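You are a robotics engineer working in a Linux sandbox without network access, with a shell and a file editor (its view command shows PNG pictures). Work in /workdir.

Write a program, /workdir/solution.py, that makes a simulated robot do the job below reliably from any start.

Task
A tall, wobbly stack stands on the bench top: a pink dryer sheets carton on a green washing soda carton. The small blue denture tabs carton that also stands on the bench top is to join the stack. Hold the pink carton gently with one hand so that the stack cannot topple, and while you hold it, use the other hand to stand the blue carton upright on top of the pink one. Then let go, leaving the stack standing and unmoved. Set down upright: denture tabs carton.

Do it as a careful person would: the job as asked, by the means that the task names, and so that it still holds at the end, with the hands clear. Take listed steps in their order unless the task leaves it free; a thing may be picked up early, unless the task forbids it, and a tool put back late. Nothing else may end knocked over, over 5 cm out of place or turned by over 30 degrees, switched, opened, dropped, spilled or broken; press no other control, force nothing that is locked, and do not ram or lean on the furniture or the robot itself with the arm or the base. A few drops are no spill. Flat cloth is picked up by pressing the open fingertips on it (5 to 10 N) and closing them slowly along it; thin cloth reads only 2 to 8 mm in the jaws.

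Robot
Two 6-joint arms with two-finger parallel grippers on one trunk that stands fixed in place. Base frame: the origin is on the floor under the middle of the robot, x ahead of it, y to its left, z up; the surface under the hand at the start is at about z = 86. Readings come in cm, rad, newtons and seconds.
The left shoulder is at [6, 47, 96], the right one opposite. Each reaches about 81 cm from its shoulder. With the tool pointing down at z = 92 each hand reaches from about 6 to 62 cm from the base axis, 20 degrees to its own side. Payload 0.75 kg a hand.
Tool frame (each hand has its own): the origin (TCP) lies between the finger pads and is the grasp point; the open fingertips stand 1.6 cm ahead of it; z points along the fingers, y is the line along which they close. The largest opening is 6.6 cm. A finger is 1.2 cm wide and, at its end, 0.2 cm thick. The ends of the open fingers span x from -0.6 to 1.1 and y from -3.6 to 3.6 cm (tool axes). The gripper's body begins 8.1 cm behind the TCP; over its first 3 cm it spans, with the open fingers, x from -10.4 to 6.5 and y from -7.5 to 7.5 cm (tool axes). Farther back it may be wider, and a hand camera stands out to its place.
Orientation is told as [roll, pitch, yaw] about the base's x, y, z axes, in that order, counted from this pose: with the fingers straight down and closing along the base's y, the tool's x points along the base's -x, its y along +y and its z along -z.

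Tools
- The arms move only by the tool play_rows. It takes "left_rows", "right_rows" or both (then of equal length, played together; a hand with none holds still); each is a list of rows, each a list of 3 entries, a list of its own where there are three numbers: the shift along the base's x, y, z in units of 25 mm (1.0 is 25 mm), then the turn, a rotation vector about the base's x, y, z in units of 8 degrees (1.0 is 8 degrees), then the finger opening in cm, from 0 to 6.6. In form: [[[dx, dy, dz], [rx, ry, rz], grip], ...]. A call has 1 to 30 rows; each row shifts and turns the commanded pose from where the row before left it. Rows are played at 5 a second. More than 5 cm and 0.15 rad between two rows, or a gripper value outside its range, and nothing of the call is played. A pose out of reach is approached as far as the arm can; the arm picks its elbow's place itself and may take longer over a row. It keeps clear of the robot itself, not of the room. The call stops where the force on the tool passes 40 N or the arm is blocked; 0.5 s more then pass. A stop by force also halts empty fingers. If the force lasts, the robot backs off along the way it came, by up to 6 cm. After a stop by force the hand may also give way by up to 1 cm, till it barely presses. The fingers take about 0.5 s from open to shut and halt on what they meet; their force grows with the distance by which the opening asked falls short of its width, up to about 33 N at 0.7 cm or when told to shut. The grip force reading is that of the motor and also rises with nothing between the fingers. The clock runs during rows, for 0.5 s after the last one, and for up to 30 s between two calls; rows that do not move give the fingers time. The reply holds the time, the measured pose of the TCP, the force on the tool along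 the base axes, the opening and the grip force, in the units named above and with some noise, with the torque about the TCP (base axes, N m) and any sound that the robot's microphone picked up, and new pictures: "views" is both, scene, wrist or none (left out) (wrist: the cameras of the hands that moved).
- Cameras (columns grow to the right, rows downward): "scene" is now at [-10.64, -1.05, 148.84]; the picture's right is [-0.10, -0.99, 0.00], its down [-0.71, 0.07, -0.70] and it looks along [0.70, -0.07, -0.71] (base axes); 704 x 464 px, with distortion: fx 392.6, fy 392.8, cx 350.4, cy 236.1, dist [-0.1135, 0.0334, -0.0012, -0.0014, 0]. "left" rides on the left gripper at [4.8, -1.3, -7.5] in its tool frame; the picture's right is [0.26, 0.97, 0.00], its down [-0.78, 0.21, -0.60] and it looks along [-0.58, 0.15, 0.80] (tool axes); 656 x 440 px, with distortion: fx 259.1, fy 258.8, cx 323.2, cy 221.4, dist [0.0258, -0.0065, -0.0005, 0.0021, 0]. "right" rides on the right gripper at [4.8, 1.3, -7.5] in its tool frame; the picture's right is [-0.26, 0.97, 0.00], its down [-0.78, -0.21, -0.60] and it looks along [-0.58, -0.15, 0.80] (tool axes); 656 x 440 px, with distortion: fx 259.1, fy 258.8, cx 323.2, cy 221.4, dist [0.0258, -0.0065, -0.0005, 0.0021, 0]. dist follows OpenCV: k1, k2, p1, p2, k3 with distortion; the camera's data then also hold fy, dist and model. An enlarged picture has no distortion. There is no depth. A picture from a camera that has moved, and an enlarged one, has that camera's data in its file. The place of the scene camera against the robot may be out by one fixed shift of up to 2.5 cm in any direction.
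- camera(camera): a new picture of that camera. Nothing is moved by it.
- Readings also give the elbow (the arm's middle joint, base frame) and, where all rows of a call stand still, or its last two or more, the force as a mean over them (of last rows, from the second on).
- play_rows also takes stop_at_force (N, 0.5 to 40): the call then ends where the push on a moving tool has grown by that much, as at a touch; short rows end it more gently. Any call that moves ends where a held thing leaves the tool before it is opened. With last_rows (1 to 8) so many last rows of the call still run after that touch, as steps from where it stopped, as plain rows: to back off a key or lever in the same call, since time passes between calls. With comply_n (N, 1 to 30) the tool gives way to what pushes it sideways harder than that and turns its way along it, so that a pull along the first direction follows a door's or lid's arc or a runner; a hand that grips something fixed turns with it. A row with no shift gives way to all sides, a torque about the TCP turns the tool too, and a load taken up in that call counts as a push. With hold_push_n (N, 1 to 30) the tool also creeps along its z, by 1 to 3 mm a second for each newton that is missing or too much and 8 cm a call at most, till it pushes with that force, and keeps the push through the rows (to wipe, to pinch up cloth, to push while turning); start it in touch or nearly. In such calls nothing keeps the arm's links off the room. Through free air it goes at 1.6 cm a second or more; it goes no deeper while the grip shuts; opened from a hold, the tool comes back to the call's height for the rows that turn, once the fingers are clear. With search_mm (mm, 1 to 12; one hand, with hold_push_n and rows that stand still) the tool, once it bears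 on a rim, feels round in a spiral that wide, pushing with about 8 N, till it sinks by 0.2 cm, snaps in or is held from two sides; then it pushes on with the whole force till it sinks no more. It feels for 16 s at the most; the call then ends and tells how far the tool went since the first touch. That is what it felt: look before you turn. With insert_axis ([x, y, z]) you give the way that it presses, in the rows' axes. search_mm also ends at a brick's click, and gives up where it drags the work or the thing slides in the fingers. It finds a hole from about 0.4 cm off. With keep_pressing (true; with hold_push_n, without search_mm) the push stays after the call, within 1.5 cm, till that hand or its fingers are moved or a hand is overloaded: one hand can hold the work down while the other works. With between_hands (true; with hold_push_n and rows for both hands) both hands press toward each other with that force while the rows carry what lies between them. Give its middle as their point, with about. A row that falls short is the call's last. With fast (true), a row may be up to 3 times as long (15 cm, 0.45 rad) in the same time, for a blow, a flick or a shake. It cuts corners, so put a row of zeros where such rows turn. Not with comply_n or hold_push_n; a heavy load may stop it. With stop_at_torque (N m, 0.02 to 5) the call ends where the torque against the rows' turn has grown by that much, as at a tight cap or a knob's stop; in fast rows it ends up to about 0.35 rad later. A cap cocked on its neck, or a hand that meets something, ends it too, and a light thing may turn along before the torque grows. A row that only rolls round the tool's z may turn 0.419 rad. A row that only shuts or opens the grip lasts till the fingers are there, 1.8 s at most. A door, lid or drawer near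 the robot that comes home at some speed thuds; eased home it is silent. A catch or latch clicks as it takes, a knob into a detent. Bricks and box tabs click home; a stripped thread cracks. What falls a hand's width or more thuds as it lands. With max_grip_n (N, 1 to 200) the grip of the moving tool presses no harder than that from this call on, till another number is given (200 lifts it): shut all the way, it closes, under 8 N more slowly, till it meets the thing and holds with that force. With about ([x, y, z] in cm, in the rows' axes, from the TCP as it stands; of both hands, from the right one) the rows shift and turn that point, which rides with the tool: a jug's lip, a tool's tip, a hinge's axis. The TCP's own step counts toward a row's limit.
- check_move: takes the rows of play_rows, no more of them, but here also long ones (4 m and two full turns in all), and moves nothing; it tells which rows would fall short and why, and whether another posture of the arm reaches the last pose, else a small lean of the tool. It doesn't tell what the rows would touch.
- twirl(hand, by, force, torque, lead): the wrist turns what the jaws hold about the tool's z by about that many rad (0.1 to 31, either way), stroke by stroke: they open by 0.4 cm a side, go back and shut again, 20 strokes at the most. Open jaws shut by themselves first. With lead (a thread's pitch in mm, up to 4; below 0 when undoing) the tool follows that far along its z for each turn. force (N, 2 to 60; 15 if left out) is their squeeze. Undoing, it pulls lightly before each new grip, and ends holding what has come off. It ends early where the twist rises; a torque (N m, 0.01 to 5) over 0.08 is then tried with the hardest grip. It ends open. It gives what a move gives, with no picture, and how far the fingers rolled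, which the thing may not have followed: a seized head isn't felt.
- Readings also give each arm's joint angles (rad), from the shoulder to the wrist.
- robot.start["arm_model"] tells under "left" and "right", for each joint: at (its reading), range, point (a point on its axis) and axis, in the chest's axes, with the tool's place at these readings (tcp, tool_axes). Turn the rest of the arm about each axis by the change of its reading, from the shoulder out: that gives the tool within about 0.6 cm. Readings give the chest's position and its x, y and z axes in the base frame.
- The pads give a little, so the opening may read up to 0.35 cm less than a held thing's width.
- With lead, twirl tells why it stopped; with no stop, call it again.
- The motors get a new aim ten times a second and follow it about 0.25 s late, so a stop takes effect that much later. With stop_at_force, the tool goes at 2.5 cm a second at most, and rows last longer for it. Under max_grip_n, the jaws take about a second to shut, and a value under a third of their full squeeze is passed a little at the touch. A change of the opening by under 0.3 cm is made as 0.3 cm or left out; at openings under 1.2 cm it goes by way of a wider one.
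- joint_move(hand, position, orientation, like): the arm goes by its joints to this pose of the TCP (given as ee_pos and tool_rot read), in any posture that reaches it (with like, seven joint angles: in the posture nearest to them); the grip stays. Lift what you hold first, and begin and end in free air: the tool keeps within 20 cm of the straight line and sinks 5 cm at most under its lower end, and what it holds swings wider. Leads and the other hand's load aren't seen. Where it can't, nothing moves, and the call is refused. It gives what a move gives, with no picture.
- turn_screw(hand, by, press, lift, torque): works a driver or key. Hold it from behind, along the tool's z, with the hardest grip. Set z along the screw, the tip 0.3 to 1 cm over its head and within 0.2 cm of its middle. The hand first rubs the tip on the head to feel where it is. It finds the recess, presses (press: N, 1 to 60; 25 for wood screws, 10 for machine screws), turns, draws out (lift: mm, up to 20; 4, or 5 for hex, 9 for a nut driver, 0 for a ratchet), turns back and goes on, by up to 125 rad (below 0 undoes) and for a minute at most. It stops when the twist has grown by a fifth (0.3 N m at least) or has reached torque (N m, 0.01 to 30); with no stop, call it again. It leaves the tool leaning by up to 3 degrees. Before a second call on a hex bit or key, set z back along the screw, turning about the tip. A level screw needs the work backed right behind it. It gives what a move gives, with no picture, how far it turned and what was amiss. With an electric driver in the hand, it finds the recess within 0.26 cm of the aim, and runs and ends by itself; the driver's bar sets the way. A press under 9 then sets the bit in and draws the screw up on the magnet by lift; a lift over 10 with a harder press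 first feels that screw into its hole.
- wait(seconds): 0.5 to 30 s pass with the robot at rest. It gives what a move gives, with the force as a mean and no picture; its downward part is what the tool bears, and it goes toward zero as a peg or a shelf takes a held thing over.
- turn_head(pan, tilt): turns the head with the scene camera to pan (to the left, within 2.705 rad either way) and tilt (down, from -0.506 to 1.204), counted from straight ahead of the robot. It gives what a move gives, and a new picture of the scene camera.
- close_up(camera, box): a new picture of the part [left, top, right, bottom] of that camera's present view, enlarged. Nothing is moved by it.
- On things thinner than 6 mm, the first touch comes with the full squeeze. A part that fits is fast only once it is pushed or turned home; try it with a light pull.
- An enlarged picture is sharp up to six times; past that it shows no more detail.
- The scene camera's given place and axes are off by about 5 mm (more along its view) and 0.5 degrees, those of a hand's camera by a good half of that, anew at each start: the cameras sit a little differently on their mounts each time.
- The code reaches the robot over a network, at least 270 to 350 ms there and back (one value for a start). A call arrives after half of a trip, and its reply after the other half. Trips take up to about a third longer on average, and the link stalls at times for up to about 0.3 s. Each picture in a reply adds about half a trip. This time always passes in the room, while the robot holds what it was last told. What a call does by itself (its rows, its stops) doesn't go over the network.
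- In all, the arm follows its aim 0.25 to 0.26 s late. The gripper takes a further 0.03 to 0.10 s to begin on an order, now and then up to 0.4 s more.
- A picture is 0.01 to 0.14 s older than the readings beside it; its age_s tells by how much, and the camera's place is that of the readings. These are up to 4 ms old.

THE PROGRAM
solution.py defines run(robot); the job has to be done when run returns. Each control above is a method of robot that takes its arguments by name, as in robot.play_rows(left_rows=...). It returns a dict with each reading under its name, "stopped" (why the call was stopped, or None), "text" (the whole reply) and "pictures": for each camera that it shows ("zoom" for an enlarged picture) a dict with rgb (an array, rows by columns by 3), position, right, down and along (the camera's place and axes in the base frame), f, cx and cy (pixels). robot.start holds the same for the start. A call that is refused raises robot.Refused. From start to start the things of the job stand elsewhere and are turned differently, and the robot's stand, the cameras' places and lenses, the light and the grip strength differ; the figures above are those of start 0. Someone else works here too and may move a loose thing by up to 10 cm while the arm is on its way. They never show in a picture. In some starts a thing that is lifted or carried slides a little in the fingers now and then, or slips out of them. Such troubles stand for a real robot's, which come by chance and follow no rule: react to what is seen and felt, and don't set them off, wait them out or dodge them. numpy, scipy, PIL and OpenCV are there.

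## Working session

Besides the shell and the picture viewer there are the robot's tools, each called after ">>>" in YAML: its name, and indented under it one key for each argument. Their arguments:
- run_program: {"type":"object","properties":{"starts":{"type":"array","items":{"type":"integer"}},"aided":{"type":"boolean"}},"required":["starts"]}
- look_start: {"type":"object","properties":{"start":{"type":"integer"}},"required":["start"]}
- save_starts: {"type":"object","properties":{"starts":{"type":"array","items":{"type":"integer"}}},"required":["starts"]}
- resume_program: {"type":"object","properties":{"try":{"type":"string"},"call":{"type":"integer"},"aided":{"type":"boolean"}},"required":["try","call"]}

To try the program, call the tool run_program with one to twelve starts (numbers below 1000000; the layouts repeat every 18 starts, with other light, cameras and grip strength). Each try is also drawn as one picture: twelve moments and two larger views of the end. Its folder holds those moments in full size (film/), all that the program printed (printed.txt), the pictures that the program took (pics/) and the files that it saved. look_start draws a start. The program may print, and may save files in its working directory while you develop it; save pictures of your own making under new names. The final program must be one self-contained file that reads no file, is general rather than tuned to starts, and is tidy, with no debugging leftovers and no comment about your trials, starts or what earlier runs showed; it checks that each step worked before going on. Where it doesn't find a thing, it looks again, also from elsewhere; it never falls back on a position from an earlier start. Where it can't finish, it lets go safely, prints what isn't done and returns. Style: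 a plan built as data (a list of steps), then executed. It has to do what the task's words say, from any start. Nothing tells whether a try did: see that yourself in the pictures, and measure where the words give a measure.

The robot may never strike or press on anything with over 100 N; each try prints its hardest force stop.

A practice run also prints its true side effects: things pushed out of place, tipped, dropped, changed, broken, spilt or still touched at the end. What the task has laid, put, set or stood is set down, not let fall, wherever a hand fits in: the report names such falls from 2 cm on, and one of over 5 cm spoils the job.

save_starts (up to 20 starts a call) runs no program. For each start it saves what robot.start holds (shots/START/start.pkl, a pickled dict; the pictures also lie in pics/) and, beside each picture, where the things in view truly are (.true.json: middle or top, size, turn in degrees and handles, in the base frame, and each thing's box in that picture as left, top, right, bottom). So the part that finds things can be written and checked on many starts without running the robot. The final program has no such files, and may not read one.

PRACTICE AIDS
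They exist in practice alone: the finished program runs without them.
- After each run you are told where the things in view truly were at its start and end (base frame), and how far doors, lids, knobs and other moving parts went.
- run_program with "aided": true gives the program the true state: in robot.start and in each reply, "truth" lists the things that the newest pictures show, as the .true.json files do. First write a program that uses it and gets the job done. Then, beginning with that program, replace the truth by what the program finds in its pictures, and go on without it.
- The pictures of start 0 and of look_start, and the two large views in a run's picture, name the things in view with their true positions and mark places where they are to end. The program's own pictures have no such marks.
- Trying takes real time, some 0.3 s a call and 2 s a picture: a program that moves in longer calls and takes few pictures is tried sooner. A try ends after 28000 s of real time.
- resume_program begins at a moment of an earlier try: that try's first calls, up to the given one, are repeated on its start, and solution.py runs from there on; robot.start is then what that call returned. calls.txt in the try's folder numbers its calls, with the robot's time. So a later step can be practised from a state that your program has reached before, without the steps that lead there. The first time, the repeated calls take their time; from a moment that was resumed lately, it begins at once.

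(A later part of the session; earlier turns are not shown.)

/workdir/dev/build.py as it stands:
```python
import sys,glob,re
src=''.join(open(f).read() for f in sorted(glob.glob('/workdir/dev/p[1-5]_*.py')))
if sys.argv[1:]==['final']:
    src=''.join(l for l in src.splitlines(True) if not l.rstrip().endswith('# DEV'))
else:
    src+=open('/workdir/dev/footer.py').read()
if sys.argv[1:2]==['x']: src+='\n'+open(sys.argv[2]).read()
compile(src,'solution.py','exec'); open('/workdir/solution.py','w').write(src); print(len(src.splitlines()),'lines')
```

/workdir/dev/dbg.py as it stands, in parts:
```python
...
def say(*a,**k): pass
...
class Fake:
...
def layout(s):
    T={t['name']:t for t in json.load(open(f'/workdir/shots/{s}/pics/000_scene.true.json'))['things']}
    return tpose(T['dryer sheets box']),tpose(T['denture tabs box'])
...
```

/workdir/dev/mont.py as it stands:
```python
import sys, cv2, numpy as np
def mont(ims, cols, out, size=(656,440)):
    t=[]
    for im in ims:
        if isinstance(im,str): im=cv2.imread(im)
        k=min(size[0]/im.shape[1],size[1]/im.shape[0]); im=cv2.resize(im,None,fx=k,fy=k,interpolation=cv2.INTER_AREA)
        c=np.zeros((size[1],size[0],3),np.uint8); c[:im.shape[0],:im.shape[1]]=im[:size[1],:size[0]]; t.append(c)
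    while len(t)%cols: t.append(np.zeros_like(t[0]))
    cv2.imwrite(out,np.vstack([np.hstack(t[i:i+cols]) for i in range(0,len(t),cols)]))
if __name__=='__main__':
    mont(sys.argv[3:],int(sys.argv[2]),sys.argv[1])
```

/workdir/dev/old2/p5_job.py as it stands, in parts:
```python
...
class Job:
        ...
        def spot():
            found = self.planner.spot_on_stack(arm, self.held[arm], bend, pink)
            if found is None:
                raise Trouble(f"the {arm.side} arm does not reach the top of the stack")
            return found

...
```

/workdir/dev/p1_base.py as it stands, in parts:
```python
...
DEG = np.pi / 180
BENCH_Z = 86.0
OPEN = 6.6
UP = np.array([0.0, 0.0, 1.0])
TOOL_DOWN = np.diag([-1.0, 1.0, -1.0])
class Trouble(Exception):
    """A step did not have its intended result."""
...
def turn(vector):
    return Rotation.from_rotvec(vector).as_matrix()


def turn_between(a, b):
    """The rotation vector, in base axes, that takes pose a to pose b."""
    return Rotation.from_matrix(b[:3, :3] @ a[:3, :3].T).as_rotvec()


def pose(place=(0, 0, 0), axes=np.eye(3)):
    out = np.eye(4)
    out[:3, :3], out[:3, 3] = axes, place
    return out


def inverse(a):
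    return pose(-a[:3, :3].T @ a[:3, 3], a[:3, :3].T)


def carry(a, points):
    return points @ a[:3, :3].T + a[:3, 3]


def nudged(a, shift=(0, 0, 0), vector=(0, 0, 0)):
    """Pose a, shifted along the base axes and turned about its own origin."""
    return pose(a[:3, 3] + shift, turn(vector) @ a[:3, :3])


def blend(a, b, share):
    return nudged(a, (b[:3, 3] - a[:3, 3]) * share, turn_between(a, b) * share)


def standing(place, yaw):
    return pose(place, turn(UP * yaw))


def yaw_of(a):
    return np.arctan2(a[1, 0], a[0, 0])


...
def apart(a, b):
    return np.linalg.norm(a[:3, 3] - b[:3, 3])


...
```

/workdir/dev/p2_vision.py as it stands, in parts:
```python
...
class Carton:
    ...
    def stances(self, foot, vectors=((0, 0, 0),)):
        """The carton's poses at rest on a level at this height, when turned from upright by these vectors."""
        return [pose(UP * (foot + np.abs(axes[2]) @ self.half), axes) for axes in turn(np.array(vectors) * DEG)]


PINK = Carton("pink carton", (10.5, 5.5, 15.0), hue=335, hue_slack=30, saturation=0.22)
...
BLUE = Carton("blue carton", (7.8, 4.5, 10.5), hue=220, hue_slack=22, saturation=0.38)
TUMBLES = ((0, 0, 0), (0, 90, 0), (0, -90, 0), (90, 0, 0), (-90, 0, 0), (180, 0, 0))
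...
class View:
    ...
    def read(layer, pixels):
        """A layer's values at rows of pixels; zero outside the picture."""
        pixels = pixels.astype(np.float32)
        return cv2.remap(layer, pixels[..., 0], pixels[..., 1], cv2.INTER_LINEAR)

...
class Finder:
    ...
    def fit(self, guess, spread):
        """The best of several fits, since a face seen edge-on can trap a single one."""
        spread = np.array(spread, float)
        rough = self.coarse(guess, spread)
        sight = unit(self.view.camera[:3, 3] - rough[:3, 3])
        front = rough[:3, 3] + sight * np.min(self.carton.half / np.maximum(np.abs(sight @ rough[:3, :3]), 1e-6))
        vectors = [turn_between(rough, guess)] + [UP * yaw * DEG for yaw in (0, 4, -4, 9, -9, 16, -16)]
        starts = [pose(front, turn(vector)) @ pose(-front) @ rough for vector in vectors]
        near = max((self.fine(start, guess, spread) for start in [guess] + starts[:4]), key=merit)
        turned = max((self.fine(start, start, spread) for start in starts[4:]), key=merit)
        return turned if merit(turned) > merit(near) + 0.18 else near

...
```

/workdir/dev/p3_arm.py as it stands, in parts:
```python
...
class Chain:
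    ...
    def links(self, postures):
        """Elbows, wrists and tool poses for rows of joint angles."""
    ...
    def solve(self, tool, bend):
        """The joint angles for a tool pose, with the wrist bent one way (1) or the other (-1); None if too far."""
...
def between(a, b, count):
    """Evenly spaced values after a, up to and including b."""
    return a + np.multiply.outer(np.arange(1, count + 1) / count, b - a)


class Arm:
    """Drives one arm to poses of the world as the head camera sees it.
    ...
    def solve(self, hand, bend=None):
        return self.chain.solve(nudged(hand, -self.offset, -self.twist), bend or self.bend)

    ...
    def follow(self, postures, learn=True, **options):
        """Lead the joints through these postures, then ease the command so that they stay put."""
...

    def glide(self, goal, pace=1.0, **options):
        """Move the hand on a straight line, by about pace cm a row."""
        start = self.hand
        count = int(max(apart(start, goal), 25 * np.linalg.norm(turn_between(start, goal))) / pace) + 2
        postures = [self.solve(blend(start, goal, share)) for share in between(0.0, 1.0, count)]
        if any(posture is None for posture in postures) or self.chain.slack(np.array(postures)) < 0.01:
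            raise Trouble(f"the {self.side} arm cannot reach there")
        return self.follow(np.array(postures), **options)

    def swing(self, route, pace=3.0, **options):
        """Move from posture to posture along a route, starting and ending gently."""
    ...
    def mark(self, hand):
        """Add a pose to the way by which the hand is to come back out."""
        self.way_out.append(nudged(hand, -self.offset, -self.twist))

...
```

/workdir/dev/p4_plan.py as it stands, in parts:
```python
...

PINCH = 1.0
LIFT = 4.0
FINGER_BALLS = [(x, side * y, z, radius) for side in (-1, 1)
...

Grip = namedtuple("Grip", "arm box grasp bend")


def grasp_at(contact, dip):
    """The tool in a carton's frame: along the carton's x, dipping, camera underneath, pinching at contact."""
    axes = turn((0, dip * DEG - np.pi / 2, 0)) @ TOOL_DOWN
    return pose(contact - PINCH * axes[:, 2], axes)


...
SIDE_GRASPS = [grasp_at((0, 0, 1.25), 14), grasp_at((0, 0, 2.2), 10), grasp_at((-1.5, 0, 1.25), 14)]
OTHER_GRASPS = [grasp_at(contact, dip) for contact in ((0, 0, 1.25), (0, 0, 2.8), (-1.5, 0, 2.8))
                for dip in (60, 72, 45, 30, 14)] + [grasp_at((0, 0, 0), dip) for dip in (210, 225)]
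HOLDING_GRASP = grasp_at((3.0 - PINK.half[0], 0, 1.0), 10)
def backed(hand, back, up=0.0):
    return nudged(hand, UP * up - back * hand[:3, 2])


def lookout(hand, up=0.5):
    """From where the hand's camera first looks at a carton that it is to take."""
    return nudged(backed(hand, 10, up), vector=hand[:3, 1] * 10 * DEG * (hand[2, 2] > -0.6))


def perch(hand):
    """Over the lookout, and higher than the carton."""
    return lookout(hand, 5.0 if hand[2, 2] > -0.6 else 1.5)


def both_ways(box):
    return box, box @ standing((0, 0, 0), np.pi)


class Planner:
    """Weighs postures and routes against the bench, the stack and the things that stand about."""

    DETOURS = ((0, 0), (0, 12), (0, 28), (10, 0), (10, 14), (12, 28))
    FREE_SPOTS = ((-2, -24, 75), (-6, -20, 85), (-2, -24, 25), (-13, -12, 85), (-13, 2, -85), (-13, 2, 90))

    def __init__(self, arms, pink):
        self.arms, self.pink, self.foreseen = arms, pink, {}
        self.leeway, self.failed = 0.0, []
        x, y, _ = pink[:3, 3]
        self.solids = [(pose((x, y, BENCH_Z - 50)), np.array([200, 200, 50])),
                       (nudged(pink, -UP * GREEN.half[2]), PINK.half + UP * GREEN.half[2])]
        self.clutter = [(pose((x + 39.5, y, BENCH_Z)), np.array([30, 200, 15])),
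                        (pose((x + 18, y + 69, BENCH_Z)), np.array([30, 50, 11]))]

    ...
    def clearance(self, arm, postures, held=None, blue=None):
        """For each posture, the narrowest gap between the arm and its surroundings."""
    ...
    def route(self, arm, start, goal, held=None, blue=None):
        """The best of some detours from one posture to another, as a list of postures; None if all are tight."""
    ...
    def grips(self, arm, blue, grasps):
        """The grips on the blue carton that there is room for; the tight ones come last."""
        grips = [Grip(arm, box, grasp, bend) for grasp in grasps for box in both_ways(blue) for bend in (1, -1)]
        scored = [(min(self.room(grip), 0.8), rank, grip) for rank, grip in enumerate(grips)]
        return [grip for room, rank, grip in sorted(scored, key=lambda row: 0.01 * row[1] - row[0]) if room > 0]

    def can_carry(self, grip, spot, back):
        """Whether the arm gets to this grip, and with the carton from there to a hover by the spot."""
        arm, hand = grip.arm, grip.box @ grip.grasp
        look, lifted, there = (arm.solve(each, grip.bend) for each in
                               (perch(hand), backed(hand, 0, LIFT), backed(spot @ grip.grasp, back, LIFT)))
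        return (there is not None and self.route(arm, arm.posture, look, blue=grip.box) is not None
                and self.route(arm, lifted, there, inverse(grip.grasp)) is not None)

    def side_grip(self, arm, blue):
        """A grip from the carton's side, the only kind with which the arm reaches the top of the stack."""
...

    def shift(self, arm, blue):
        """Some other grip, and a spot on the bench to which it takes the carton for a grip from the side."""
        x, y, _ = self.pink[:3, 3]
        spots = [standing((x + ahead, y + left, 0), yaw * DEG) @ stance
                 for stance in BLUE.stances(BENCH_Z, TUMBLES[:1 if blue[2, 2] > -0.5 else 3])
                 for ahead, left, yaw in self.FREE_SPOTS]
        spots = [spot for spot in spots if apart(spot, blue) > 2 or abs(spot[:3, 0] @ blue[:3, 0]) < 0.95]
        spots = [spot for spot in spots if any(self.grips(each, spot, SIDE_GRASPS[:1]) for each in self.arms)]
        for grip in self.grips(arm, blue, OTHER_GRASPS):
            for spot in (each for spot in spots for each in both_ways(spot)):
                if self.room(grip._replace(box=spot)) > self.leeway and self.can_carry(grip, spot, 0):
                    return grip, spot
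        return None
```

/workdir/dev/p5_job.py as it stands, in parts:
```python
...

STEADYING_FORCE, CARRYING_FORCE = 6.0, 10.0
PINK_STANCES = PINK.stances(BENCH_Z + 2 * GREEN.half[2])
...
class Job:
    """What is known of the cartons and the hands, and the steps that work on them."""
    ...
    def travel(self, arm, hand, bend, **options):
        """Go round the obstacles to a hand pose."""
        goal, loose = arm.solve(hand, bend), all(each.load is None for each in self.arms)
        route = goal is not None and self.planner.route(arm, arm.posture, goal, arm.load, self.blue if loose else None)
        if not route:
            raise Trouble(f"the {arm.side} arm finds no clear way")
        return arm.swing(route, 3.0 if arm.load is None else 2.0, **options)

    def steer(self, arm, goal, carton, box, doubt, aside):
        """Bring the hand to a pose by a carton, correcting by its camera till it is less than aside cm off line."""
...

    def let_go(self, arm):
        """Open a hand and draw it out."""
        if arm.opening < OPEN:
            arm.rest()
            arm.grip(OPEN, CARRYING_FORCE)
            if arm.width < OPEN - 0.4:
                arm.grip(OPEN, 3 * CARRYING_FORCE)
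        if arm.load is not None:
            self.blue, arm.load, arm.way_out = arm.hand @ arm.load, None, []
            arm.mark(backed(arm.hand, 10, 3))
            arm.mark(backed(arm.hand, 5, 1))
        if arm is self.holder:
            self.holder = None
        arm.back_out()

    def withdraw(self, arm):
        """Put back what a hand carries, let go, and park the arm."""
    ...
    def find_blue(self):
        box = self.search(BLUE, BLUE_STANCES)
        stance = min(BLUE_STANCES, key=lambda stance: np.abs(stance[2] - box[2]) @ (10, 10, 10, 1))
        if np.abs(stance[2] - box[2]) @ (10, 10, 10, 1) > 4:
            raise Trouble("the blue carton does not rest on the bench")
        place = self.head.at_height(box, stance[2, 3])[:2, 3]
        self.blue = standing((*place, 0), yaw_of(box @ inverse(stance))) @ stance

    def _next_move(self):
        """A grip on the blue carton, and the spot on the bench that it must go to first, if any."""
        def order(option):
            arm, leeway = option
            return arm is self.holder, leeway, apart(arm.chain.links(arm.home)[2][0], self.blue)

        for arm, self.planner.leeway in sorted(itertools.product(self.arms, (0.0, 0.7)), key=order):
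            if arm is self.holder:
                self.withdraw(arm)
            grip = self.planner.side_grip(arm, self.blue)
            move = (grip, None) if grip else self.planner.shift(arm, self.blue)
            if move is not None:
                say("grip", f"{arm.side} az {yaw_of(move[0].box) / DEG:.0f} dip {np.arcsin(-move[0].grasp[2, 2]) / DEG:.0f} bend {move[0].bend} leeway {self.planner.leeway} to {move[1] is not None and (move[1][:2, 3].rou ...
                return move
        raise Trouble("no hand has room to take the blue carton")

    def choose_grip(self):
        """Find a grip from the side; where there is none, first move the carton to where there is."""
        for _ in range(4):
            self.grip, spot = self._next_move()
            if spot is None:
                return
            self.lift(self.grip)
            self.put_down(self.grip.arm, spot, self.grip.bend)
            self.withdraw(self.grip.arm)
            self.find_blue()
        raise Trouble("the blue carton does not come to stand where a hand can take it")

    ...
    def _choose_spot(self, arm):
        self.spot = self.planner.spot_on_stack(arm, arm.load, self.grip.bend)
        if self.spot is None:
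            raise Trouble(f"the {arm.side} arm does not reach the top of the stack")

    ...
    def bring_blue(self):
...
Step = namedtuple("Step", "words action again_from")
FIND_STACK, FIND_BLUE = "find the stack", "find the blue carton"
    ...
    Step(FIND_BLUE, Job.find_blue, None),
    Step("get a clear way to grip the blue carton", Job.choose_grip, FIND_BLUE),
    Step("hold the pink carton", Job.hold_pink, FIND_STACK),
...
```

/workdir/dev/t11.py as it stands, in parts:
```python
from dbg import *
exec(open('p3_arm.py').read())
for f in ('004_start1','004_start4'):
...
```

>>> run_program:
  starts: [39]
  aided: true

```text
start 39: the program ran to its end; ended at 98 s after 30 calls; force stops 0; side effects: toiletry tipped; toiletry is still touched; picture: runs/017_start39/film.png
truly, at the start (base frame, cm): dryer sheets box middle [41.0, 5.0, 108.5], turned -90.0 degrees; denture tabs box middle [33.0, -25.1, 91.2], turned -178.0 degrees; hair colour box middle [35.0, 30.0, 91.2], turned -90.0 degrees; toothbrush head middle [58.8, -53.0, 104.9], turned -90.0 degrees; ultraviolet steriliser box start button middle [52.8, 45.9, 91.2], slid to -0.0 (shut 0.0, open 0.3); electric toothbrush power button middle [57.4, -53.0, 96.5], slid to -0.0 (shut 0.0, open 0.3); ultraviolet steriliser box lid middle [54.9, 59.0, 91.7], turned to -0.0 degrees (shut 0.0, open 100.0); electric toothbrush middle [59.0, -53.0, 93.5], turned -90.0 degrees; ultraviolet steriliser box middle [55.0, 56.6, 88.5], turned -90.0 degrees; brush washer pad middle [57.0, 33.0, 89.3], turned to 0.0 degrees (shut 0.0, open 360.0); brush washer middle [57.0, 31.5, 89.8], turned -90.0 degrees; bench jug middle [57.5, -25.0, 93.2], turned 0.0 degrees; brush washer switch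 middle [55.8, 26.1, 89.3], slid to 0.0 (shut 0.0, open 1.8); rechargeable battery middle [51.9, -70.0, 86.7], turned -94.0 degrees
truly, at the end (base frame, cm): dryer sheets box middle [41.0, 5.0, 108.5], turned -90.0 degrees; denture tabs box middle [35.9, -16.7, 90.2], turned -177.0 degrees; heated roller middle [56.2, -15.1, 89.0], turned -90.0 degrees; heated roller middle [55.0, -9.9, 89.0], turned -90.0 degrees; bench jug middle [57.5, -25.0, 93.2], turned 0.0 degrees; washing soda box middle [41.0, 5.0, 93.5], turned -90.0 degrees; heated roller middle [56.2, -4.7, 89.0], turned -90.0 degrees; bench third top drawer middle [45.6, -12.0, 72.2], slid to 0.0 (shut 0.0, open 40.0); heated roller middle [55.0, 0.5, 89.0], turned -90.0 degrees; teaspoon middle [63.0, -5.0, 86.7], turned -86.0 degrees; hair colour box middle [35.0, 30.0, 91.2], turned -90.0 degrees; make-up brush middle [51.3, 14.0, 87.0], turned -86.0 degrees; ultraviolet steriliser box start button middle [52.8, 45.9, 91.2], slid to -0.0 (shut 0.0, open 0.3); roller heater switch middle [71.2, -13.5, 90.0], slid to 0.0 (shut 0.0, open 1.8); straightener arm middle [66.3, -35.3, 87.8], turned to 9.0 degrees (shut 0.0, open 9.0); make-up brush middle [56.2, 14.0, 87.0], turned -95.0 degrees
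truly, parts that move: ultraviolet steriliser box start button slides from 0 (shut) to 3 (open) mm: -0 at the start, -0 to -0 on the way, -0 at the end; electric toothbrush power button slides from 0 (shut) to 3 (open) mm: -0 at the start, -0 to -0 on the way, -0 at the end; ultraviolet steriliser box lid turns from 0 (shut) to 100 (open) degrees: -0 at the start, -0 to -0 on the way, -0 at the end; brush washer pad turns from 0 (shut) to 360 (open) degrees: 0 at the start, 0 to 0 on the way, 0 at the end; brush washer switch slides from 0 (shut) to 18 (open) mm: 0 at the start, 0 to 0 on the way, 0 at the end; straightener arm turns from 0 (shut) to 9 (open) degrees: 9 at the start, 9 to 9 on the way, 9 at the end; hair straightener heat slider slides from 0 (shut) to 24 (open) mm: 0 at the start, 0 to 0 on the way, 0 at the end; bench third top drawer slides from 0 (shut) to 400 (open) mm: 0 at the start, 0 to 0 on the way, 0 at the end
toppled at call 14
[[ -1.     0.    -0.05  33.63]
 [ -0.05  -0.     1.   -16.51]
 [  0.     1.     0.    88.25]
 [  0.     0.     0.     1.  ]]
calls 30 time 97.9
```

```bash
cd /workdir; d=$(ls -d runs/* | tail -1); grep -v "locate" $d/log.txt | cut -c1-150 | tail -n +15
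```

```text
[17] inspect blue carton d [-0.36  0.05  0.35] [0.2 0.4 0.3] s 0.91 m 0.83 zoom
[18] inspect blue carton d [-0.37  0.06  0.37] [0.1 0.5 0.3] s 0.90 m 0.83 zoom
[20]   miss [-1.14 -0.75  0.33] [-0.9 -0.5 -0.6] off [0.73 1.24 0.19] tw [-0.9 -0.4 -0.9]
[21]   miss [ 0.54 -0.13 -0.25] [ 1.9  1.2 -0.1] off [0.92 0.64 0.24] tw [ 0.9  0.6 -1. ]
[22]   miss [ 0.03 -0.01 -0.04] [ 0.  -0.2  0.2] off [0.9  0.65 0.23] tw [ 0.9  0.5 -1. ]
[23]     truth dentu ([33.0, -17.3, 88.2], -178.0, 90)
[24]     truth dentu ([33.4, -17.0, 88.2], -177.0, 90)
[24]   press [0.22 0.28 0.08] [-0.5, -0.1, 20.9]
[25]     truth dentu ([33.5, -16.9, 88.2], -177.0, 90)
[25]   squeeze 6.6
[26]     truth dentu ([33.8, -16.9, 88.6], -177.0, 90)
[26]   roll 6 [0.25 0.34 0.1 ] [-13.1, -9.6, 9.5] w 6.48
[27]     truth dentu ([34.1, -16.8, 89.0], -177.0, 90)
[27]   roll 12 [0.24 0.37 0.14] [-11.4, -7.1, 9.8] w 6.32
[28]     truth dentu ([34.6, -16.8, 89.4], -177.0, 90)
[28]   roll 20 [0.18 0.32 0.14] [-12.6, -8.8, 11.2] w 6.2
[29]     truth dentu ([35.2, -16.7, 89.9], -177.0, 90)
[29]   roll 30 [0.16 0.29 0.18] [-14.9, -9.5, 11.8] w 6.12
[30]     truth dentu ([35.9, -16.7, 90.2], -177.0, 90)
[30]   roll 40 [0.12 0.3  0.22] [-14.2, -9.6, 14.0] w 6.08
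```

```bash
cd /workdir; mkdir -p dev/old3; cp dev/p*.py dev/old3/
cd dev; python3 - <<'EOF'
def sub(f,old,new):
    s=open(f).read(); assert s.count(old)==1,(f,old,s.count(old)); open(f,'w').write(s.replace(old,new))
sub('p1_base.py','''def blend(a, b, share):''','''def about(point, vector):
    """A turn about a point."""
    return pose(point, turn(vector)) @ pose(-point)


def blend(a, b, share):''')
sub('p2_vision.py',"starts = [pose(front, turn(vector)) @ pose(-front) @ rough for vector in vectors]","starts = [about(front, vector) @ rough for vector in vectors]")
sub('p4_plan.py','''def both_ways(box):
    return box, box @ standing((0, 0, 0), np.pi)
''','''def both_ways(box):
    return box, box @ standing((0, 0, 0), np.pi)


def lies_flat(box):
    return abs(box[2, 1]) > 0.5


def rolling(frame, side, dip):
    """Hand poses that roll the blue carton from its broad face toward frame's +y (side 1) or -y (side -1).

    One fingertip presses on top and the other on the near side, and both turn about the far edge.
    """
    width, height, _ = BLUE.half
    touch, pivot = np.array([0, -side * width, height - 0.4]), np.array([0, side * width, -height])
    hand = about(touch - 0.7 * UP, (side * 10 * DEG, 0, 0)) @ grasp_at(touch + (0, side * OPEN / 2, 0), dip)
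    return [frame @ about(pivot, (-side * angle * DEG, 0, 0)) @ hand for angle in np.linspace(0, 68, 24)]
''')
sub('p4_plan.py','''Grip = namedtuple("Grip", "arm box grasp bend")
''','''Grip = namedtuple("Grip", "arm box grasp bend")
Roll = namedtuple("Roll", "arm hands way bend")
''')
s=open('p4_plan.py').read()
s+='''
    def roll(self, arm, blue):
        """The roomiest way to roll a carton that lies flat, and not toward the bench's front edge if that is near."""
        options = []
        for ahead, side, dip, bend in itertools.product((1, -1), (1, -1), (75, 90, 60, 45), (1, -1)):
            frame = pose(blue[:3, 3], np.column_stack([ahead * blue[:3, 2], np.cross(UP, ahead * blue[:3, 2]), UP]))
            hands, way = rolling(frame, side, dip), side * frame[:3, 1]
            postures = self.postures(arm, [backed(hands[0], 0, 10)] + hands + [backed(hands[-1], 5, 5)], bend)
            if postures is not None and blue[0, 3] + 7 * way[0] > min(self.pink[0, 3] - 14, blue[0, 3] - 1):
                room = min(self.clearance(arm, postures).min() - 1.3 + self.leeway, 0.8)
                options.append((room - 0.001 * len(options), postures[0], Roll(arm, hands, way, bend)))
        for room, start, roll in sorted(options, key=lambda option: -option[0]):
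            if room > 0 and self.route(arm, arm.posture, start, blue=blue) is not None:
                return roll
        return None
'''
open('p4_plan.py','w').write(s)

s=open('p5_job.py').read()
old=s[s.index("    def _next_move(self):"):s.index("    def choose_grip(self):")]
new='''    def _with_room(self, plan):
        """The first answer of plan(arm, blue): a free arm comes before the holding one, a near before a far one."""
        def order(option):
            arm, leeway = option
            return arm is self.holder, leeway, apart(arm.chain.links(arm.home)[2][0], self.blue)

        for arm, self.planner.leeway in sorted(itertools.product(self.arms, (0.0, 0.7)), key=order):
            if arm is self.holder:
                self.withdraw(arm)
            answer = plan(arm, self.blue)
            if answer is not None:
                return answer
        raise Trouble("no hand has room to take the blue carton")

    def raise_blue(self):
        """A carton that has fallen on its broad face is too wide for the jaws: roll it onto a narrow one."""
        if not lies_flat(self.blue):
            return
        arm, hands, way, bend = self._with_room(self.planner.roll)
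        say("grip", f"roll {arm.side} way {way.round(2)} z {hands[0][:3, 2].round(2)} bend {bend}")  # DEV
        self.travel(arm, backed(hands[0], 0, 10), bend)
        for height, doubt, slack in ((7.0, 2.0, 0.9), (2.5, 0.8, 0.4), (0.4, 0.3, 0.4)):
            arm.mark(arm.hand)
            self.steer(arm, nudged(hands[0], UP * height - 0.7 * way), BLUE, self.blue, doubt, slack)
        arm.glide(nudged(hands[0], 0.4 * (way + UP)), 0.3)
        pressing = [nudged(hand, 0.4 * way - 0.8 * UP) for hand in hands]
        arm.glide(pressing[0], 0.3, learn=False)
        arm.grip(0, ROLLING_FORCE)
        arm.way_out[1:] = []
        arm.trace(pressing, learn=False)
        say("  rolled", f"width {arm.width} {(arm.hand[:3, 3] - pressing[-1][:3, 3]).round(2)}")  # DEV
        arm.way_out = []
        arm.mark(backed(hands[-1], 5, 5))
        self.withdraw(arm)
        self.find_blue()
        if lies_flat(self.blue):
            raise Trouble("the blue carton still lies flat")

'''
s=s.replace(old,new)
s=s.replace("            self.grip, spot = self._next_move()\n","""            self.grip, spot = self._with_room(self.planner.next_move)
            say("grip", f"{self.grip.arm.side} az {yaw_of(self.grip.box) / DEG:.0f} dip {np.arctan2(-self.grip.grasp[2, 2], self.grip.grasp[0, 2]) / DEG:.0f} at {self.grip.grasp[:3, 3].round(1)} bend {self.grip.bend} leeway {self.planner.leeway} to {spot is not None and (spot[:3, 3].round(), round(yaw_of(spot) / DEG))}")  # DEV
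""")
s=s.replace("STEADYING_FORCE, CARRYING_FORCE = 6.0, 10.0","STEADYING_FORCE, CARRYING_FORCE, ROLLING_FORCE = 6.0, 10.0, 4.0")
s=s.replace('''    Step("get a clear way''','''    Step("raise the blue carton if it lies flat", Job.raise_blue, FIND_BLUE),
    Step("get a clear way''')
open('p5_job.py','w').write(s)
sub('p4_plan.py','''    def roll(self, arm, blue):''','''    def next_move(self, arm, blue):
        """A grip on the blue carton, and the spot on the bench that it must go to first, if any."""
        grip = self.side_grip(arm, blue)
        return (grip, None) if grip else self.shift(arm, blue)

    def roll(self, arm, blue):''')
sub('p3_arm.py','''    def glide(self, goal, pace=1.0, **options):
        """Move the hand on a straight line, by about pace cm a row."""
        start = self.hand
        count = int(max(apart(start, goal), 25 * np.linalg.norm(turn_between(start, goal))) / pace) + 2
        postures = [self.solve(blend(start, goal, share)) for share in between(0.0, 1.0, count)]
        if any(posture is None for posture in postures) or self.chain.slack(np.array(postures)) < 0.01:
            raise Trouble(f"the {self.side} arm cannot reach there")
        return self.follow(np.array(postures), **options)
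''','''    def trace(self, hands, **options):
        """Move the hand through these poses, one a row."""
        postures = [self.solve(hand) for hand in hands]
        if any(posture is None for posture in postures) or self.chain.slack(np.array(postures)) < 0.01:
            raise Trouble(f"the {self.side} arm cannot reach there")
        return self.follow(np.array(postures), **options)

    def glide(self, goal, pace=1.0, **options):
        """Move the hand on a straight line, by about pace cm a row."""
        start = self.hand
        count = int(max(apart(start, goal), 25 * np.linalg.norm(turn_between(start, goal))) / pace) + 2
        return self.trace([blend(start, goal, share) for share in between(0.0, 1.0, count)], **options)
''')
EOF
cat t20.py
```

```text
from dbg import *
R=Fake(0); arms=[Arm(R,'right'),Arm(R,'left')]
rng=np.random.default_rng(0); im=np.full((520,720,3),255,np.uint8); from collections import Counter; C=Counter()
def px(p): return int(200-p[1]*10),int(640-p[0]*10-40)
cases=[layout(s) for s in range(18)]
for k in range(260):
    pink,blue=layout(k%18); a=rng.uniform(0,7); cases.append((pink,standing(blue[:3,3]+rng.uniform(4,10)*np.array([np.cos(a),np.sin(a),0]),rng.uniform(0,4))))
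t=time.time()
for k,(pink,blue) in enumerate(cases):
    pts=carry(blue,BLUE.rims[0]); loc=np.abs(carry(inverse(pink),pts))[:,:2]-PINK.half[:2]
    if np.linalg.norm(np.maximum(loc,0),axis=1).min()<2.5 or blue[0,3]<25 or pts[:,0].max()>pink[0,3]+12: continue
    P=Planner(arms,pink); o='none'
    for a,P.leeway in sorted(itertools.product(arms,(0,0.7)),key=lambda o:(o[1],apart(o[0].chain.links(o[0].home)[2][0],blue))):
        if P.side_grip(a,blue): o='side '+a.side; break
        if P.shift(a,blue): o='shift '+a.side; break
    C['lee']+=o!='none' and P.leeway>0
    C[o]+=1
    col={'side right':(0,160,0),'side left':(160,160,0),'shift right':(255,0,0),'shift left':(255,0,255),'none':(0,0,255)}[o]
    sh=np.array([41,5,0])-pink[:3,3]*(1,1,0)
    cv2.line(im,px(carry(blue,np.array([1.5,0,0]))+sh),px(carry(blue,np.array([-1.5,0,0]))+sh),col,3 if o=='none' else 1)
cv2.rectangle(im,px((41-2.75,5-5.25)),px((43.75,10.25)),(0,0,0))
print(C,time.time()-t); cv2.imwrite('../v/a.png',im[:400])
```

```bash
cd /workdir/dev; python3 - <<'EOF'
def sub(f,old,new):
    s=open(f).read(); assert s.count(old)==1,(f,old,s.count(old)); open(f,'w').write(s.replace(old,new))
sub('p4_plan.py','''def grasp_at(contact, dip):
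    """The tool in a carton's frame: along the carton's x, dipping, camera underneath, pinching at contact."""
    axes = turn((0, dip * DEG - np.pi / 2, 0)) @ TOOL_DOWN
    return pose(contact - PINCH * axes[:, 2], axes)
''','''def grasp_at(contact, dip, part=PADS):
    """The tool in a carton's frame: along its x, dipping, camera underneath, with a part of the jaws at contact."""
    return pose(contact, turn((0, dip * DEG - np.pi / 2, 0)) @ TOOL_DOWN) @ pose(-part)
''')
sub('p4_plan.py','PINCH = 1.0\n','PADS, TIPS = np.array([0, 0, 1.0]), np.array([0.875, 0, 1.72])\n')
sub('p4_plan.py','''    touch, pivot = np.array([0, -side * width, height - 0.4]), np.array([0, side * width, -height])
    hand = about(touch - 0.7 * UP, (side * 10 * DEG, 0, 0)) @ grasp_at(touch + (0, side * OPEN / 2, 0), dip)
''','''    touch, pivot = np.array([0, -side * width, height - 1.25]), np.array([0, side * width, -height])
    hand = about(touch, (side * 11 * DEG, 0, 0)) @ grasp_at(touch + (0, side * OPEN / 2, 0), dip, TIPS)
''')
sub('p5_job.py','''        for height, doubt, slack in ((7.0, 2.0, 0.9), (2.5, 0.8, 0.4), (0.4, 0.3, 0.4)):
            arm.mark(arm.hand)
''','''        arm.mark(arm.hand)
        for height, doubt, slack in ((7.0, 2.0, 0.9), (2.5, 0.8, 0.4), (0.5, 0.3, 0.4)):
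''')
sub('p5_job.py','''        arm.way_out[1:] = []
''','')
sub('p5_job.py','''        arm.way_out = []
        arm.mark(backed(hands[-1], 5, 5))''','''        arm.mark(backed(hands[-1], 5, 5))''')
sub('p5_job.py','''nudged(hands[0], 0.4 * (way + UP)), 0.3)''','''nudged(hands[0], 0.4 * way + 0.5 * UP), 0.3)''')
sub('p5_job.py','''0.4 * way - 0.8 * UP''','''0.4 * way - 0.9 * UP''')
EOF
cat > t36.py <<'EOF'
from dbg import *
from collections import Counter
from multiprocessing import Pool
R=Fake(0); arms=[Arm(R,'right'),Arm(R,'left')]
def px(p): return int(250-p[1]*10),int(640-p[0]*10-40)
def first(P,name,blue):
    for a,P.leeway in sorted(itertools.product(arms,(0,0.7)),key=lambda o:(o[1],apart(o[0].chain.links(o[0].home)[2][0],blue))):
        r=getattr(P,name)(a,blue)
        if r is not None: return r
def one(k):
    rng=np.random.default_rng(k); pink,_=layout(k%18); kind=sys.argv[1]
    st=BLUE.stances(BENCH_Z,TUMBLES)[{'flat':3,'narrow':1,'down':5}[kind]+(k%2)*(kind!='down')]
    blue=standing(pink[:3,3]*(1,1,0)+(rng.uniform(-15,8),rng.uniform(-38,-4),0),rng.uniform(0,7))@st
    pts=carry(blue,BLUE.rims[0]); loc=np.abs(carry(inverse(pink),pts))[:,:2]-PINK.half[:2]
    if np.linalg.norm(np.maximum(loc,0),axis=1).min()<1 or pts[:,0].max()>pink[0,3]+11: return None
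    P=Planner(arms,pink); b=blue; t=time.time(); o='ok'
    if kind=='flat':
        r=first(P,'roll',b)
        if r is None: o='noroll'
        else: b=about(b[:3,3]+r.way*3.9-UP*2.25,np.cross(UP,r.way)*np.pi/2)@b
    if o=='ok':
        for n in range(3):
            m=first(P,'next_move',b)
            if m is None: o='noshift'; break
            if m[1] is None: o=f'ok{n}'; break
            b=m[1]
    return o,pink,blue,time.time()-t
with Pool(4) as p: res=[r for r in p.map(one,range(200)) if r]
im=np.full((420,720,3),255,np.uint8)
for o,pink,blue,t in res:
    col={'noroll':(0,0,255),'noshift':(255,0,0)}.get(o,(0,160,0)); sh=np.array([41,5,0])-pink[:3,3]*(1,1,0)
    ax=np.array([0,0,1.5]) if sys.argv[1]!='down' else np.array([1.5,0,0])
    cv2.line(im,px(carry(blue,ax)+sh),px(carry(blue,-ax)+sh),col,1 if o[:2]=='ok' else 3)
cv2.rectangle(im,px((41-2.75,5-5.25)),px((43.75,10.25)),(0,0,0))
print(Counter(r[0] for r in res),max(r[3] for r in res)); cv2.imwrite(f'../v/{sys.argv[1]}.png',im)
EOF
time python3 t36.py flat; python3 t36.py narrow; python3 t36.py down; python3 -c "
import cv2,numpy as np
cv2.imwrite('../v/a.png',np.vstack([cv2.imread(f'../v/{k}.png')[60:390] for k in ('flat','narrow','down')]))"
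```

```text
Counter({'noroll': 62, 'ok0': 55, 'noshift': 20, 'ok1': 1}) 1.098815679550171
Counter({'ok0': 77, 'noshift': 63, 'ok1': 14}) 2.4209225177764893
Counter({'noshift': 163}) 0.7480127811431885
real	0m14.765s
user	0m27.917s
sys	0m0.449s
```

View /workdir/v/a.png

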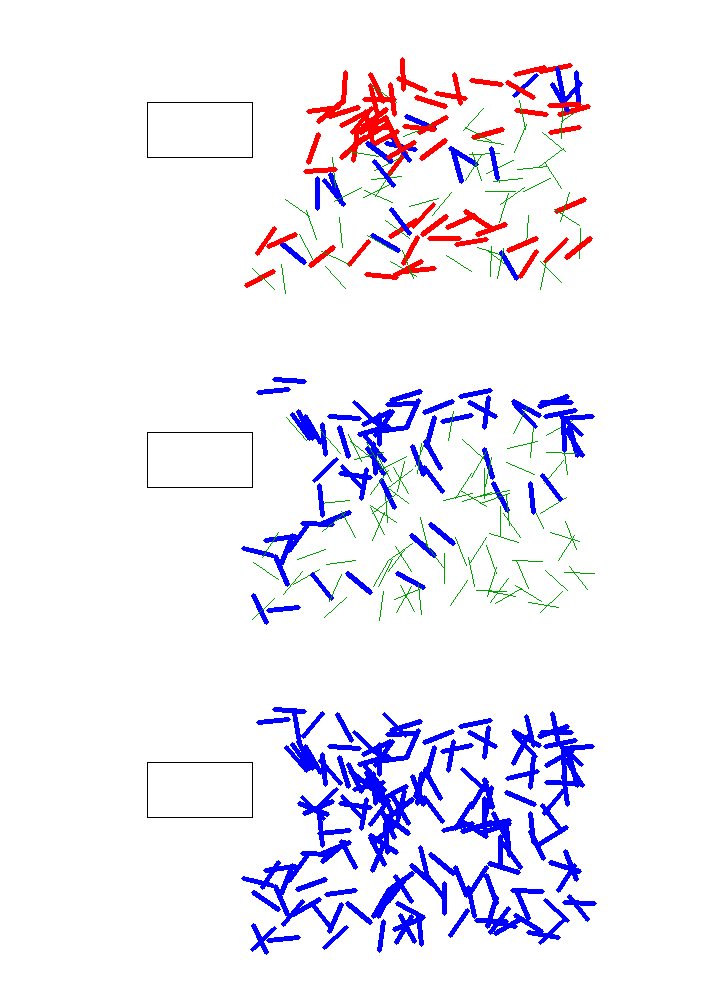

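```bash
cd /workdir/dev; cat > t37.py <<'EOF'
from dbg import *
R=Fake(0); arms=[Arm(R,'right'),Arm(R,'left')]
pink,_=layout(3); P=Planner(arms,pink); a=arms[0]
print(a.chain.low,a.chain.high,a.chain.tool,a.chain.upper,a.chain.lower)
st=BLUE.stances(BENCH_Z,TUMBLES)
blue=standing((36,-20,0),0.9)@st[5]
G=P.grips(a,blue,OTHER_GRASPS); print(len(G),[(round(np.arctan2(-g.grasp[2,2],g.grasp[0,2])/DEG),g.bend) for g in G])
x,y,_=pink[:3,3]
for stance in st[:3]:
    for ahead,left,yaw in P.FREE_SPOTS:
        spot=standing((x+ahead,y+left,0),yaw*DEG)@stance
        print((ahead,left,yaw),spot[2,:3].round(),len(P.grips(a,spot,SIDE_GRASPS[:1])),[[round(P.room(g._replace(box=s)),1) for s in both_ways(spot)] for g in G])
EOF
python3 t37.py
```

```text
[-3.05 -1.82  0.03 -3.05 -1.83 -3.05] [3.05 1.22 3.11 3.05 2.2  3.05] 19.980445440480054 30.5894916597187 30.000549994958423
0 []
(-2, -24, 75) [0. 0. 1.] 2 []
(-6, -20, 85) [0. 0. 1.] 2 []
(-2, -24, 25) [0. 0. 1.] 2 []
(-13, -12, 85) [0. 0. 1.] 2 []
(-13, 2, -85) [0. 0. 1.] 2 []
(-13, 2, 90) [0. 0. 1.] 2 []
(-2, -24, 75) [-1.  0.  0.] 0 []
(-6, -20, 85) [-1.  0.  0.] 0 []
(-2, -24, 25) [-1.  0.  0.] 0 []
(-13, -12, 85) [-1.  0.  0.] 0 []
(-13, 2, -85) [-1.  0.  0.] 0 []
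(-13, 2, 90) [-1.  0.  0.] 0 []
(-2, -24, 75) [1. 0. 0.] 1 []
(-6, -20, 85) [1. 0. 0.] 1 []
(-2, -24, 25) [1. 0. 0.] 1 []
(-13, -12, 85) [1. 0. 0.] 1 []
(-13, 2, -85) [1. 0. 0.] 0 []
(-13, 2, 90) [1. 0. 0.] 0 []
```

```bash
cd /workdir/dev; cat > t37.py <<'EOF'
from dbg import *
R=Fake(0); arms=[Arm(R,'right'),Arm(R,'left')]
pink,_=layout(3); P=Planner(arms,pink); a=arms[0]
st=BLUE.stances(BENCH_Z,TUMBLES)
blue=standing((36,-20,0),0.9)@st[5]
for dip in (210,225,-30,-45,-60,240,255):
  for box in both_ways(blue):
    hand=box@grasp_at((0,0,0),dip)
    hands = [perch(hand), lookout(hand), backed(hand, 6), backed(hand, 3), hand, backed(hand, 0, LIFT)]
    for bend in (1,-1):
        ps=P.postures(a,hands,bend)
        if ps is not None: print(dip,hand[:3,2].round(2),hand[:3,0].round(2),bend,P.clearance(a,ps).round(1))
EOF
python3 t37.py
```

```text
-60 [ 0.31  0.39 -0.87] [0.54 0.68 0.5 ] 1 [14.8 13.8  9.8  7.2  4.6  8.6]
240 [ 0.31  0.39 -0.87] [-0.54 -0.68 -0.5 ] 1 [14.5 13.5  9.5  6.9  4.3  8.3]
255 [ 0.16  0.2  -0.97] [-0.6  -0.76 -0.26] 1 [14.4 14.4 10.2  7.3  4.4  8.4]
```

```bash
cd /workdir/dev; python3 - <<'EOF'
def sub(f,old,new):
    s=open(f).read(); assert s.count(old)==1,(f,old,s.count(old)); open(f,'w').write(s.replace(old,new))
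sub('p4_plan.py',"[grasp_at((0, 0, 0), dip) for dip in (210, 225)]","[grasp_at((0, 0, 0), dip) for dip in range(-75, 271, 15)]")
s=open('p4_plan.py').read()
s=s[:s.index("    def shift(self, arm, blue):")]+'''    def free_spots(self, stance):
        x, y, _ = self.pink[:3, 3]
        return [standing((x + ahead, y + left, 0), yaw * DEG) @ stance for ahead, left, yaw in self.FREE_SPOTS]

    def shift(self, arm, blue):
        """Some other grip, and a spot on the bench to which it takes the carton for a grip from the side."""
        grips = self.grips(arm, blue, OTHER_GRASPS)
        for stance in BLUE.stances(BENCH_Z, TUMBLES[:1 if blue[2, 2] > 0.5 else 3]):
            spots = [each for spot in self.free_spots(stance) for each in both_ways(spot)
                     if (apart(spot, blue) > 2 or abs(spot[:3, 1] @ blue[:3, 1]) < 0.95)
                     and any(self.grips(taker, spot, SIDE_GRASPS[:1]) for taker in self.arms)]
            for grip, spot in itertools.product(grips, spots):
                if self.room(grip._replace(box=spot)) > self.leeway and self.can_carry(grip, spot, 0):
                    return grip, spot
        return None

    def next_move(self, arm, blue):
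        """A grip on the blue carton, and the spot on the bench that it must go to first, if any."""
        grip = self.side_grip(arm, blue)
        return (grip, None) if grip else self.shift(arm, blue)

    def stroke(self, arm, blue, way, path):
        """The roomiest way for the fingertips to lead a carton that lies flat through a path of poses."""
        options = []
        for side, dip, bend in itertools.product((1, -1), (75, 90, 60, 45), (1, -1)):
            hands = [box @ inverse(blue) @ cupping(blue, way, side, dip) for box in path]
            postures = self.postures(arm, [backed(hands[0], 0, 10)] + hands + [backed(hands[-1], 5, 5)], bend)
            if postures is not None:
                room = min(self.clearance(arm, postures).min() - 1.3 + self.leeway, 0.8)
                options.append((room - 0.001 * len(options), postures[0], Stroke(arm, hands, way, bend)))
        for room, start, stroke in sorted(options, key=lambda option: -option[0]):
            if room > 0 and self.route(arm, arm.posture, start, blue=blue) is not None:
                return stroke
        return None

    def roll(self, arm, blue):
        """A stroke that rolls a flat carton onto a narrow face, away from the bench's edge and where it can be taken."""
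        for way in (blue[:3, 0], -blue[:3, 0]):
            edge = blue[:3, 3] + way * BLUE.half[0] - UP * BLUE.half[1]
            path = [about(edge, np.cross(UP, way) * angle * DEG) @ blue for angle in range(0, 91, 3)]
            if path[-1][0, 3] > self.pink[0, 3] - self.FRONT:
                stroke = self.stroke(arm, blue, way, path[:24])
                if stroke is not None and self.next_move(arm, path[-1]) is not None:
                    return stroke
        return None

    def roll_or_drag(self, arm, blue):
        """A stroke that rolls a flat carton, or else one that drags it to where it can be rolled."""
        stroke = self.roll(arm, blue)
        for angle, side in itertools.product((0, 45, -45, 90, -90), (1, -1)):
            spot = nudged(blue, (self.pink[:3, 3] + self.OPEN_SPACE - blue[:3, 3]) * (1, 1, 0), UP * angle * DEG)
            if stroke is None and self.roll(arm, spot) is not None:
                path = [blend(blue, spot, share) for share in np.linspace(0, 1, 28)]
                stroke = self.stroke(arm, blue, side * blue[:3, 0], path)
        return stroke
'''
old=s[s.index("def rolling(frame"):s.index("class Planner")]
s=s.replace(old,'''def cupping(box, way, side, dip):
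    """The hand on a carton that lies flat: one fingertip on its top, the other on the side that it pushes along way."""
    width, height, _ = BLUE.half
    frame = pose(box[:3, 3], np.column_stack([side * np.cross(way, UP), side * way, UP]))
    touch = np.array([0, -side * width, height - 1.25])
    return frame @ about(touch, (side * 11 * DEG, 0, 0)) @ grasp_at(touch + (0, side * OPEN / 2, 0), dip, TIPS)


''')
s=s.replace('Roll = namedtuple("Roll"','Stroke = namedtuple("Stroke"')
s=s.replace("(-13, 2, -85), (-13, 2, 90))\n","(-13, 2, -85), (-13, 2, 90))\n    OPEN_SPACE, FRONT = (-7, -27, 0), 14\n")
open('p4_plan.py','w').write(s)
s=open('t36.py').read()
s=s.replace("""        r=first(P,'roll',b)
        if r is None: o='noroll'
        else: b=about(b[:3,3]+r.way*3.9-UP*2.25,np.cross(UP,r.way)*np.pi/2)@b
""","""        r=first(P,'roll_or_drag',b)
        if r is None: o='noroll'
        else: o='okroll' if abs(r.hands[0][2,2]-r.hands[-1][2,2])>0.01 else 'okdrag'
""").replace("{'noroll'","{'okdrag':(0,160,255),'noroll'")
open('t36.py','w').write(s)
EOF
time python3 t36.py flat; python3 t36.py narrow; python3 t36.py down; python3 -c "
import cv2,numpy as np
cv2.imwrite('../v/a.png',np.vstack([cv2.imread(f'../v/{k}.png')[60:390] for k in ('flat','narrow','down')]))"
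```

```text
Counter({'okdrag': 71, 'okroll': 66, 'noroll': 1}) 15.82427453994751
Counter({'ok0': 76, 'ok1': 55, 'noshift': 23}) 2.2611849308013916
Counter({'ok1': 112, 'noshift': 51}) 3.412367582321167
real	0m34.249s
user	1m2.687s
sys	0m1.672s
```

View /workdir/v/a.png

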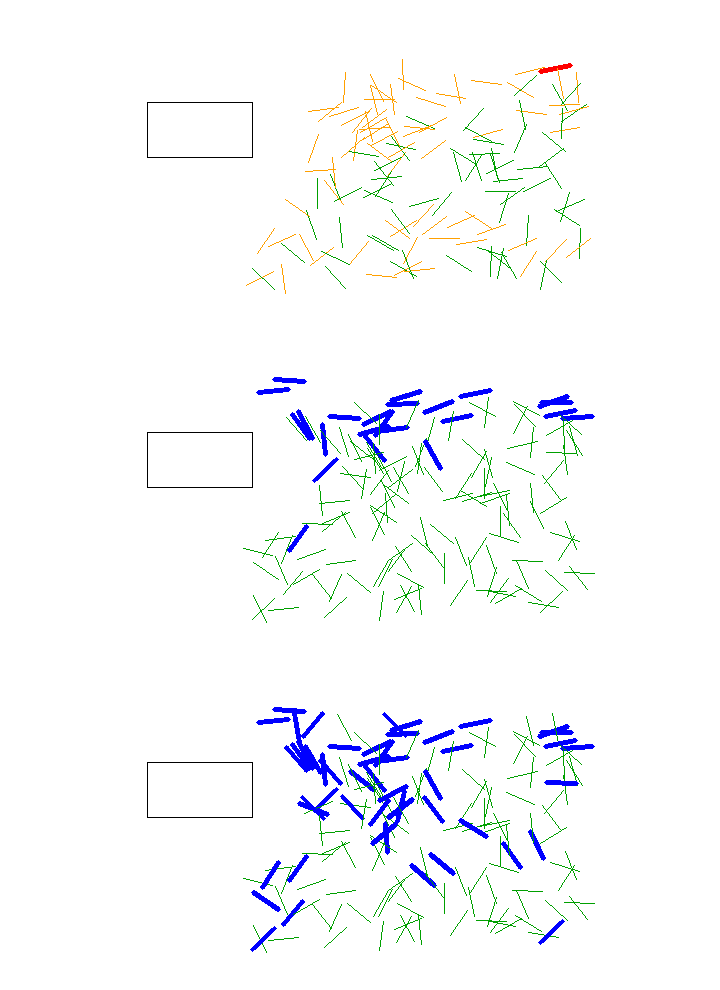

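```bash
cd /workdir/dev; python3 - <<'EOF'
s=open('p5_job.py').read()
old=s[s.index("    def raise_blue(self):"):s.index("    def choose_grip(self):")]
s=s.replace(old,'''    def raise_blue(self):
        """A carton that has fallen on its broad face is too wide for the jaws: roll it onto a narrow one."""
        for _ in range(4):
            if not lies_flat(self.blue):
                return
            self.lead(*self._with_room(self.planner.roll_or_drag))
            self.find_blue()
        if lies_flat(self.blue):
            raise Trouble("the blue carton still lies flat")

''')
s=s.replace('''    def let_go(self, arm):''','''    def lead(self, arm, hands, way, bend):
        """Press the fingertips on the blue carton where it lies, lead it through a stroke and withdraw."""
        say("grip", f"stroke {arm.side} way {way.round(2)} z {hands[0][:3, 2].round(2)} -> {hands[-1][:3, 2].round(2)} by {(hands[-1][:3, 3] - hands[0][:3, 3]).round(1)} bend {bend}")  # DEV
        self.travel(arm, backed(hands[0], 0, 10), bend)
        arm.mark(arm.hand)
        for height, doubt, slack in ((7.0, 2.0, 0.9), (2.5, 0.8, 0.4), (0.5, 0.3, 0.4)):
            self.steer(arm, nudged(hands[0], UP * height - 0.7 * way), BLUE, self.blue, doubt, slack)
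        arm.glide(nudged(hands[0], 0.4 * way + 0.5 * UP), 0.3)
        pressing = [nudged(hand, 0.4 * way - 0.9 * UP) for hand in hands]
        arm.glide(pressing[0], 0.3, learn=False)
        arm.grip(0, ROLLING_FORCE)
        arm.trace(pressing, learn=False)
        say("  led", f"width {arm.width} {(arm.hand[:3, 3] - pressing[-1][:3, 3]).round(2)}")  # DEV
        arm.way_out = []
        arm.mark(backed(hands[-1], 5, 5))
        self.withdraw(arm)

    def let_go(self, arm):''')
open('p5_job.py','w').write(s)
EOF
cat > x4.py <<'EOF'
_dropped = []
def _bring(job):
    if _dropped:
        return Job.bring_blue(job)
    _dropped.append(1)
    rng = np.random.default_rng(int(job.robot.start["pictures"]["scene"]["rgb"].sum()))
    arm = job.grip.arm
    job._choose_spot(arm)
    hover = backed(job.spot @ inverse(arm.load), 10, LIFT)
    route = job.planner.route(arm, arm.posture, arm.solve(hover, job.grip.bend), arm.load)
    line = np.vstack([between(a, b, 12) for a, b in zip([arm.posture] + route, route)])
    zs = arm.chain.links(line)[2][:, 2, 3]
    k = int(np.argmax(zs > rng.uniform(100, 122)))
    arm.swing(list(line[:k + 1]), 2.0)
    try:
        arm.glide(nudged(arm.hand, vector=arm.hand[:3, 2] * rng.choice([-1, 1]) * rng.uniform(10, 22) * DEG + arm.hand[:3, 1] * rng.uniform(-8, 8) * DEG))
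    except Trouble: pass
    arm.grip(OPEN, 10)
    raise Trouble(f"dropped from {arm.hand[:3, 3].round()}")
PLAN = [s._replace(action=_bring) if s.action is Job.bring_blue else s for s in PLAN]
EOF
cd ..; python3 dev/build.py x dev/x4.py
```

```text
1432 lines
```

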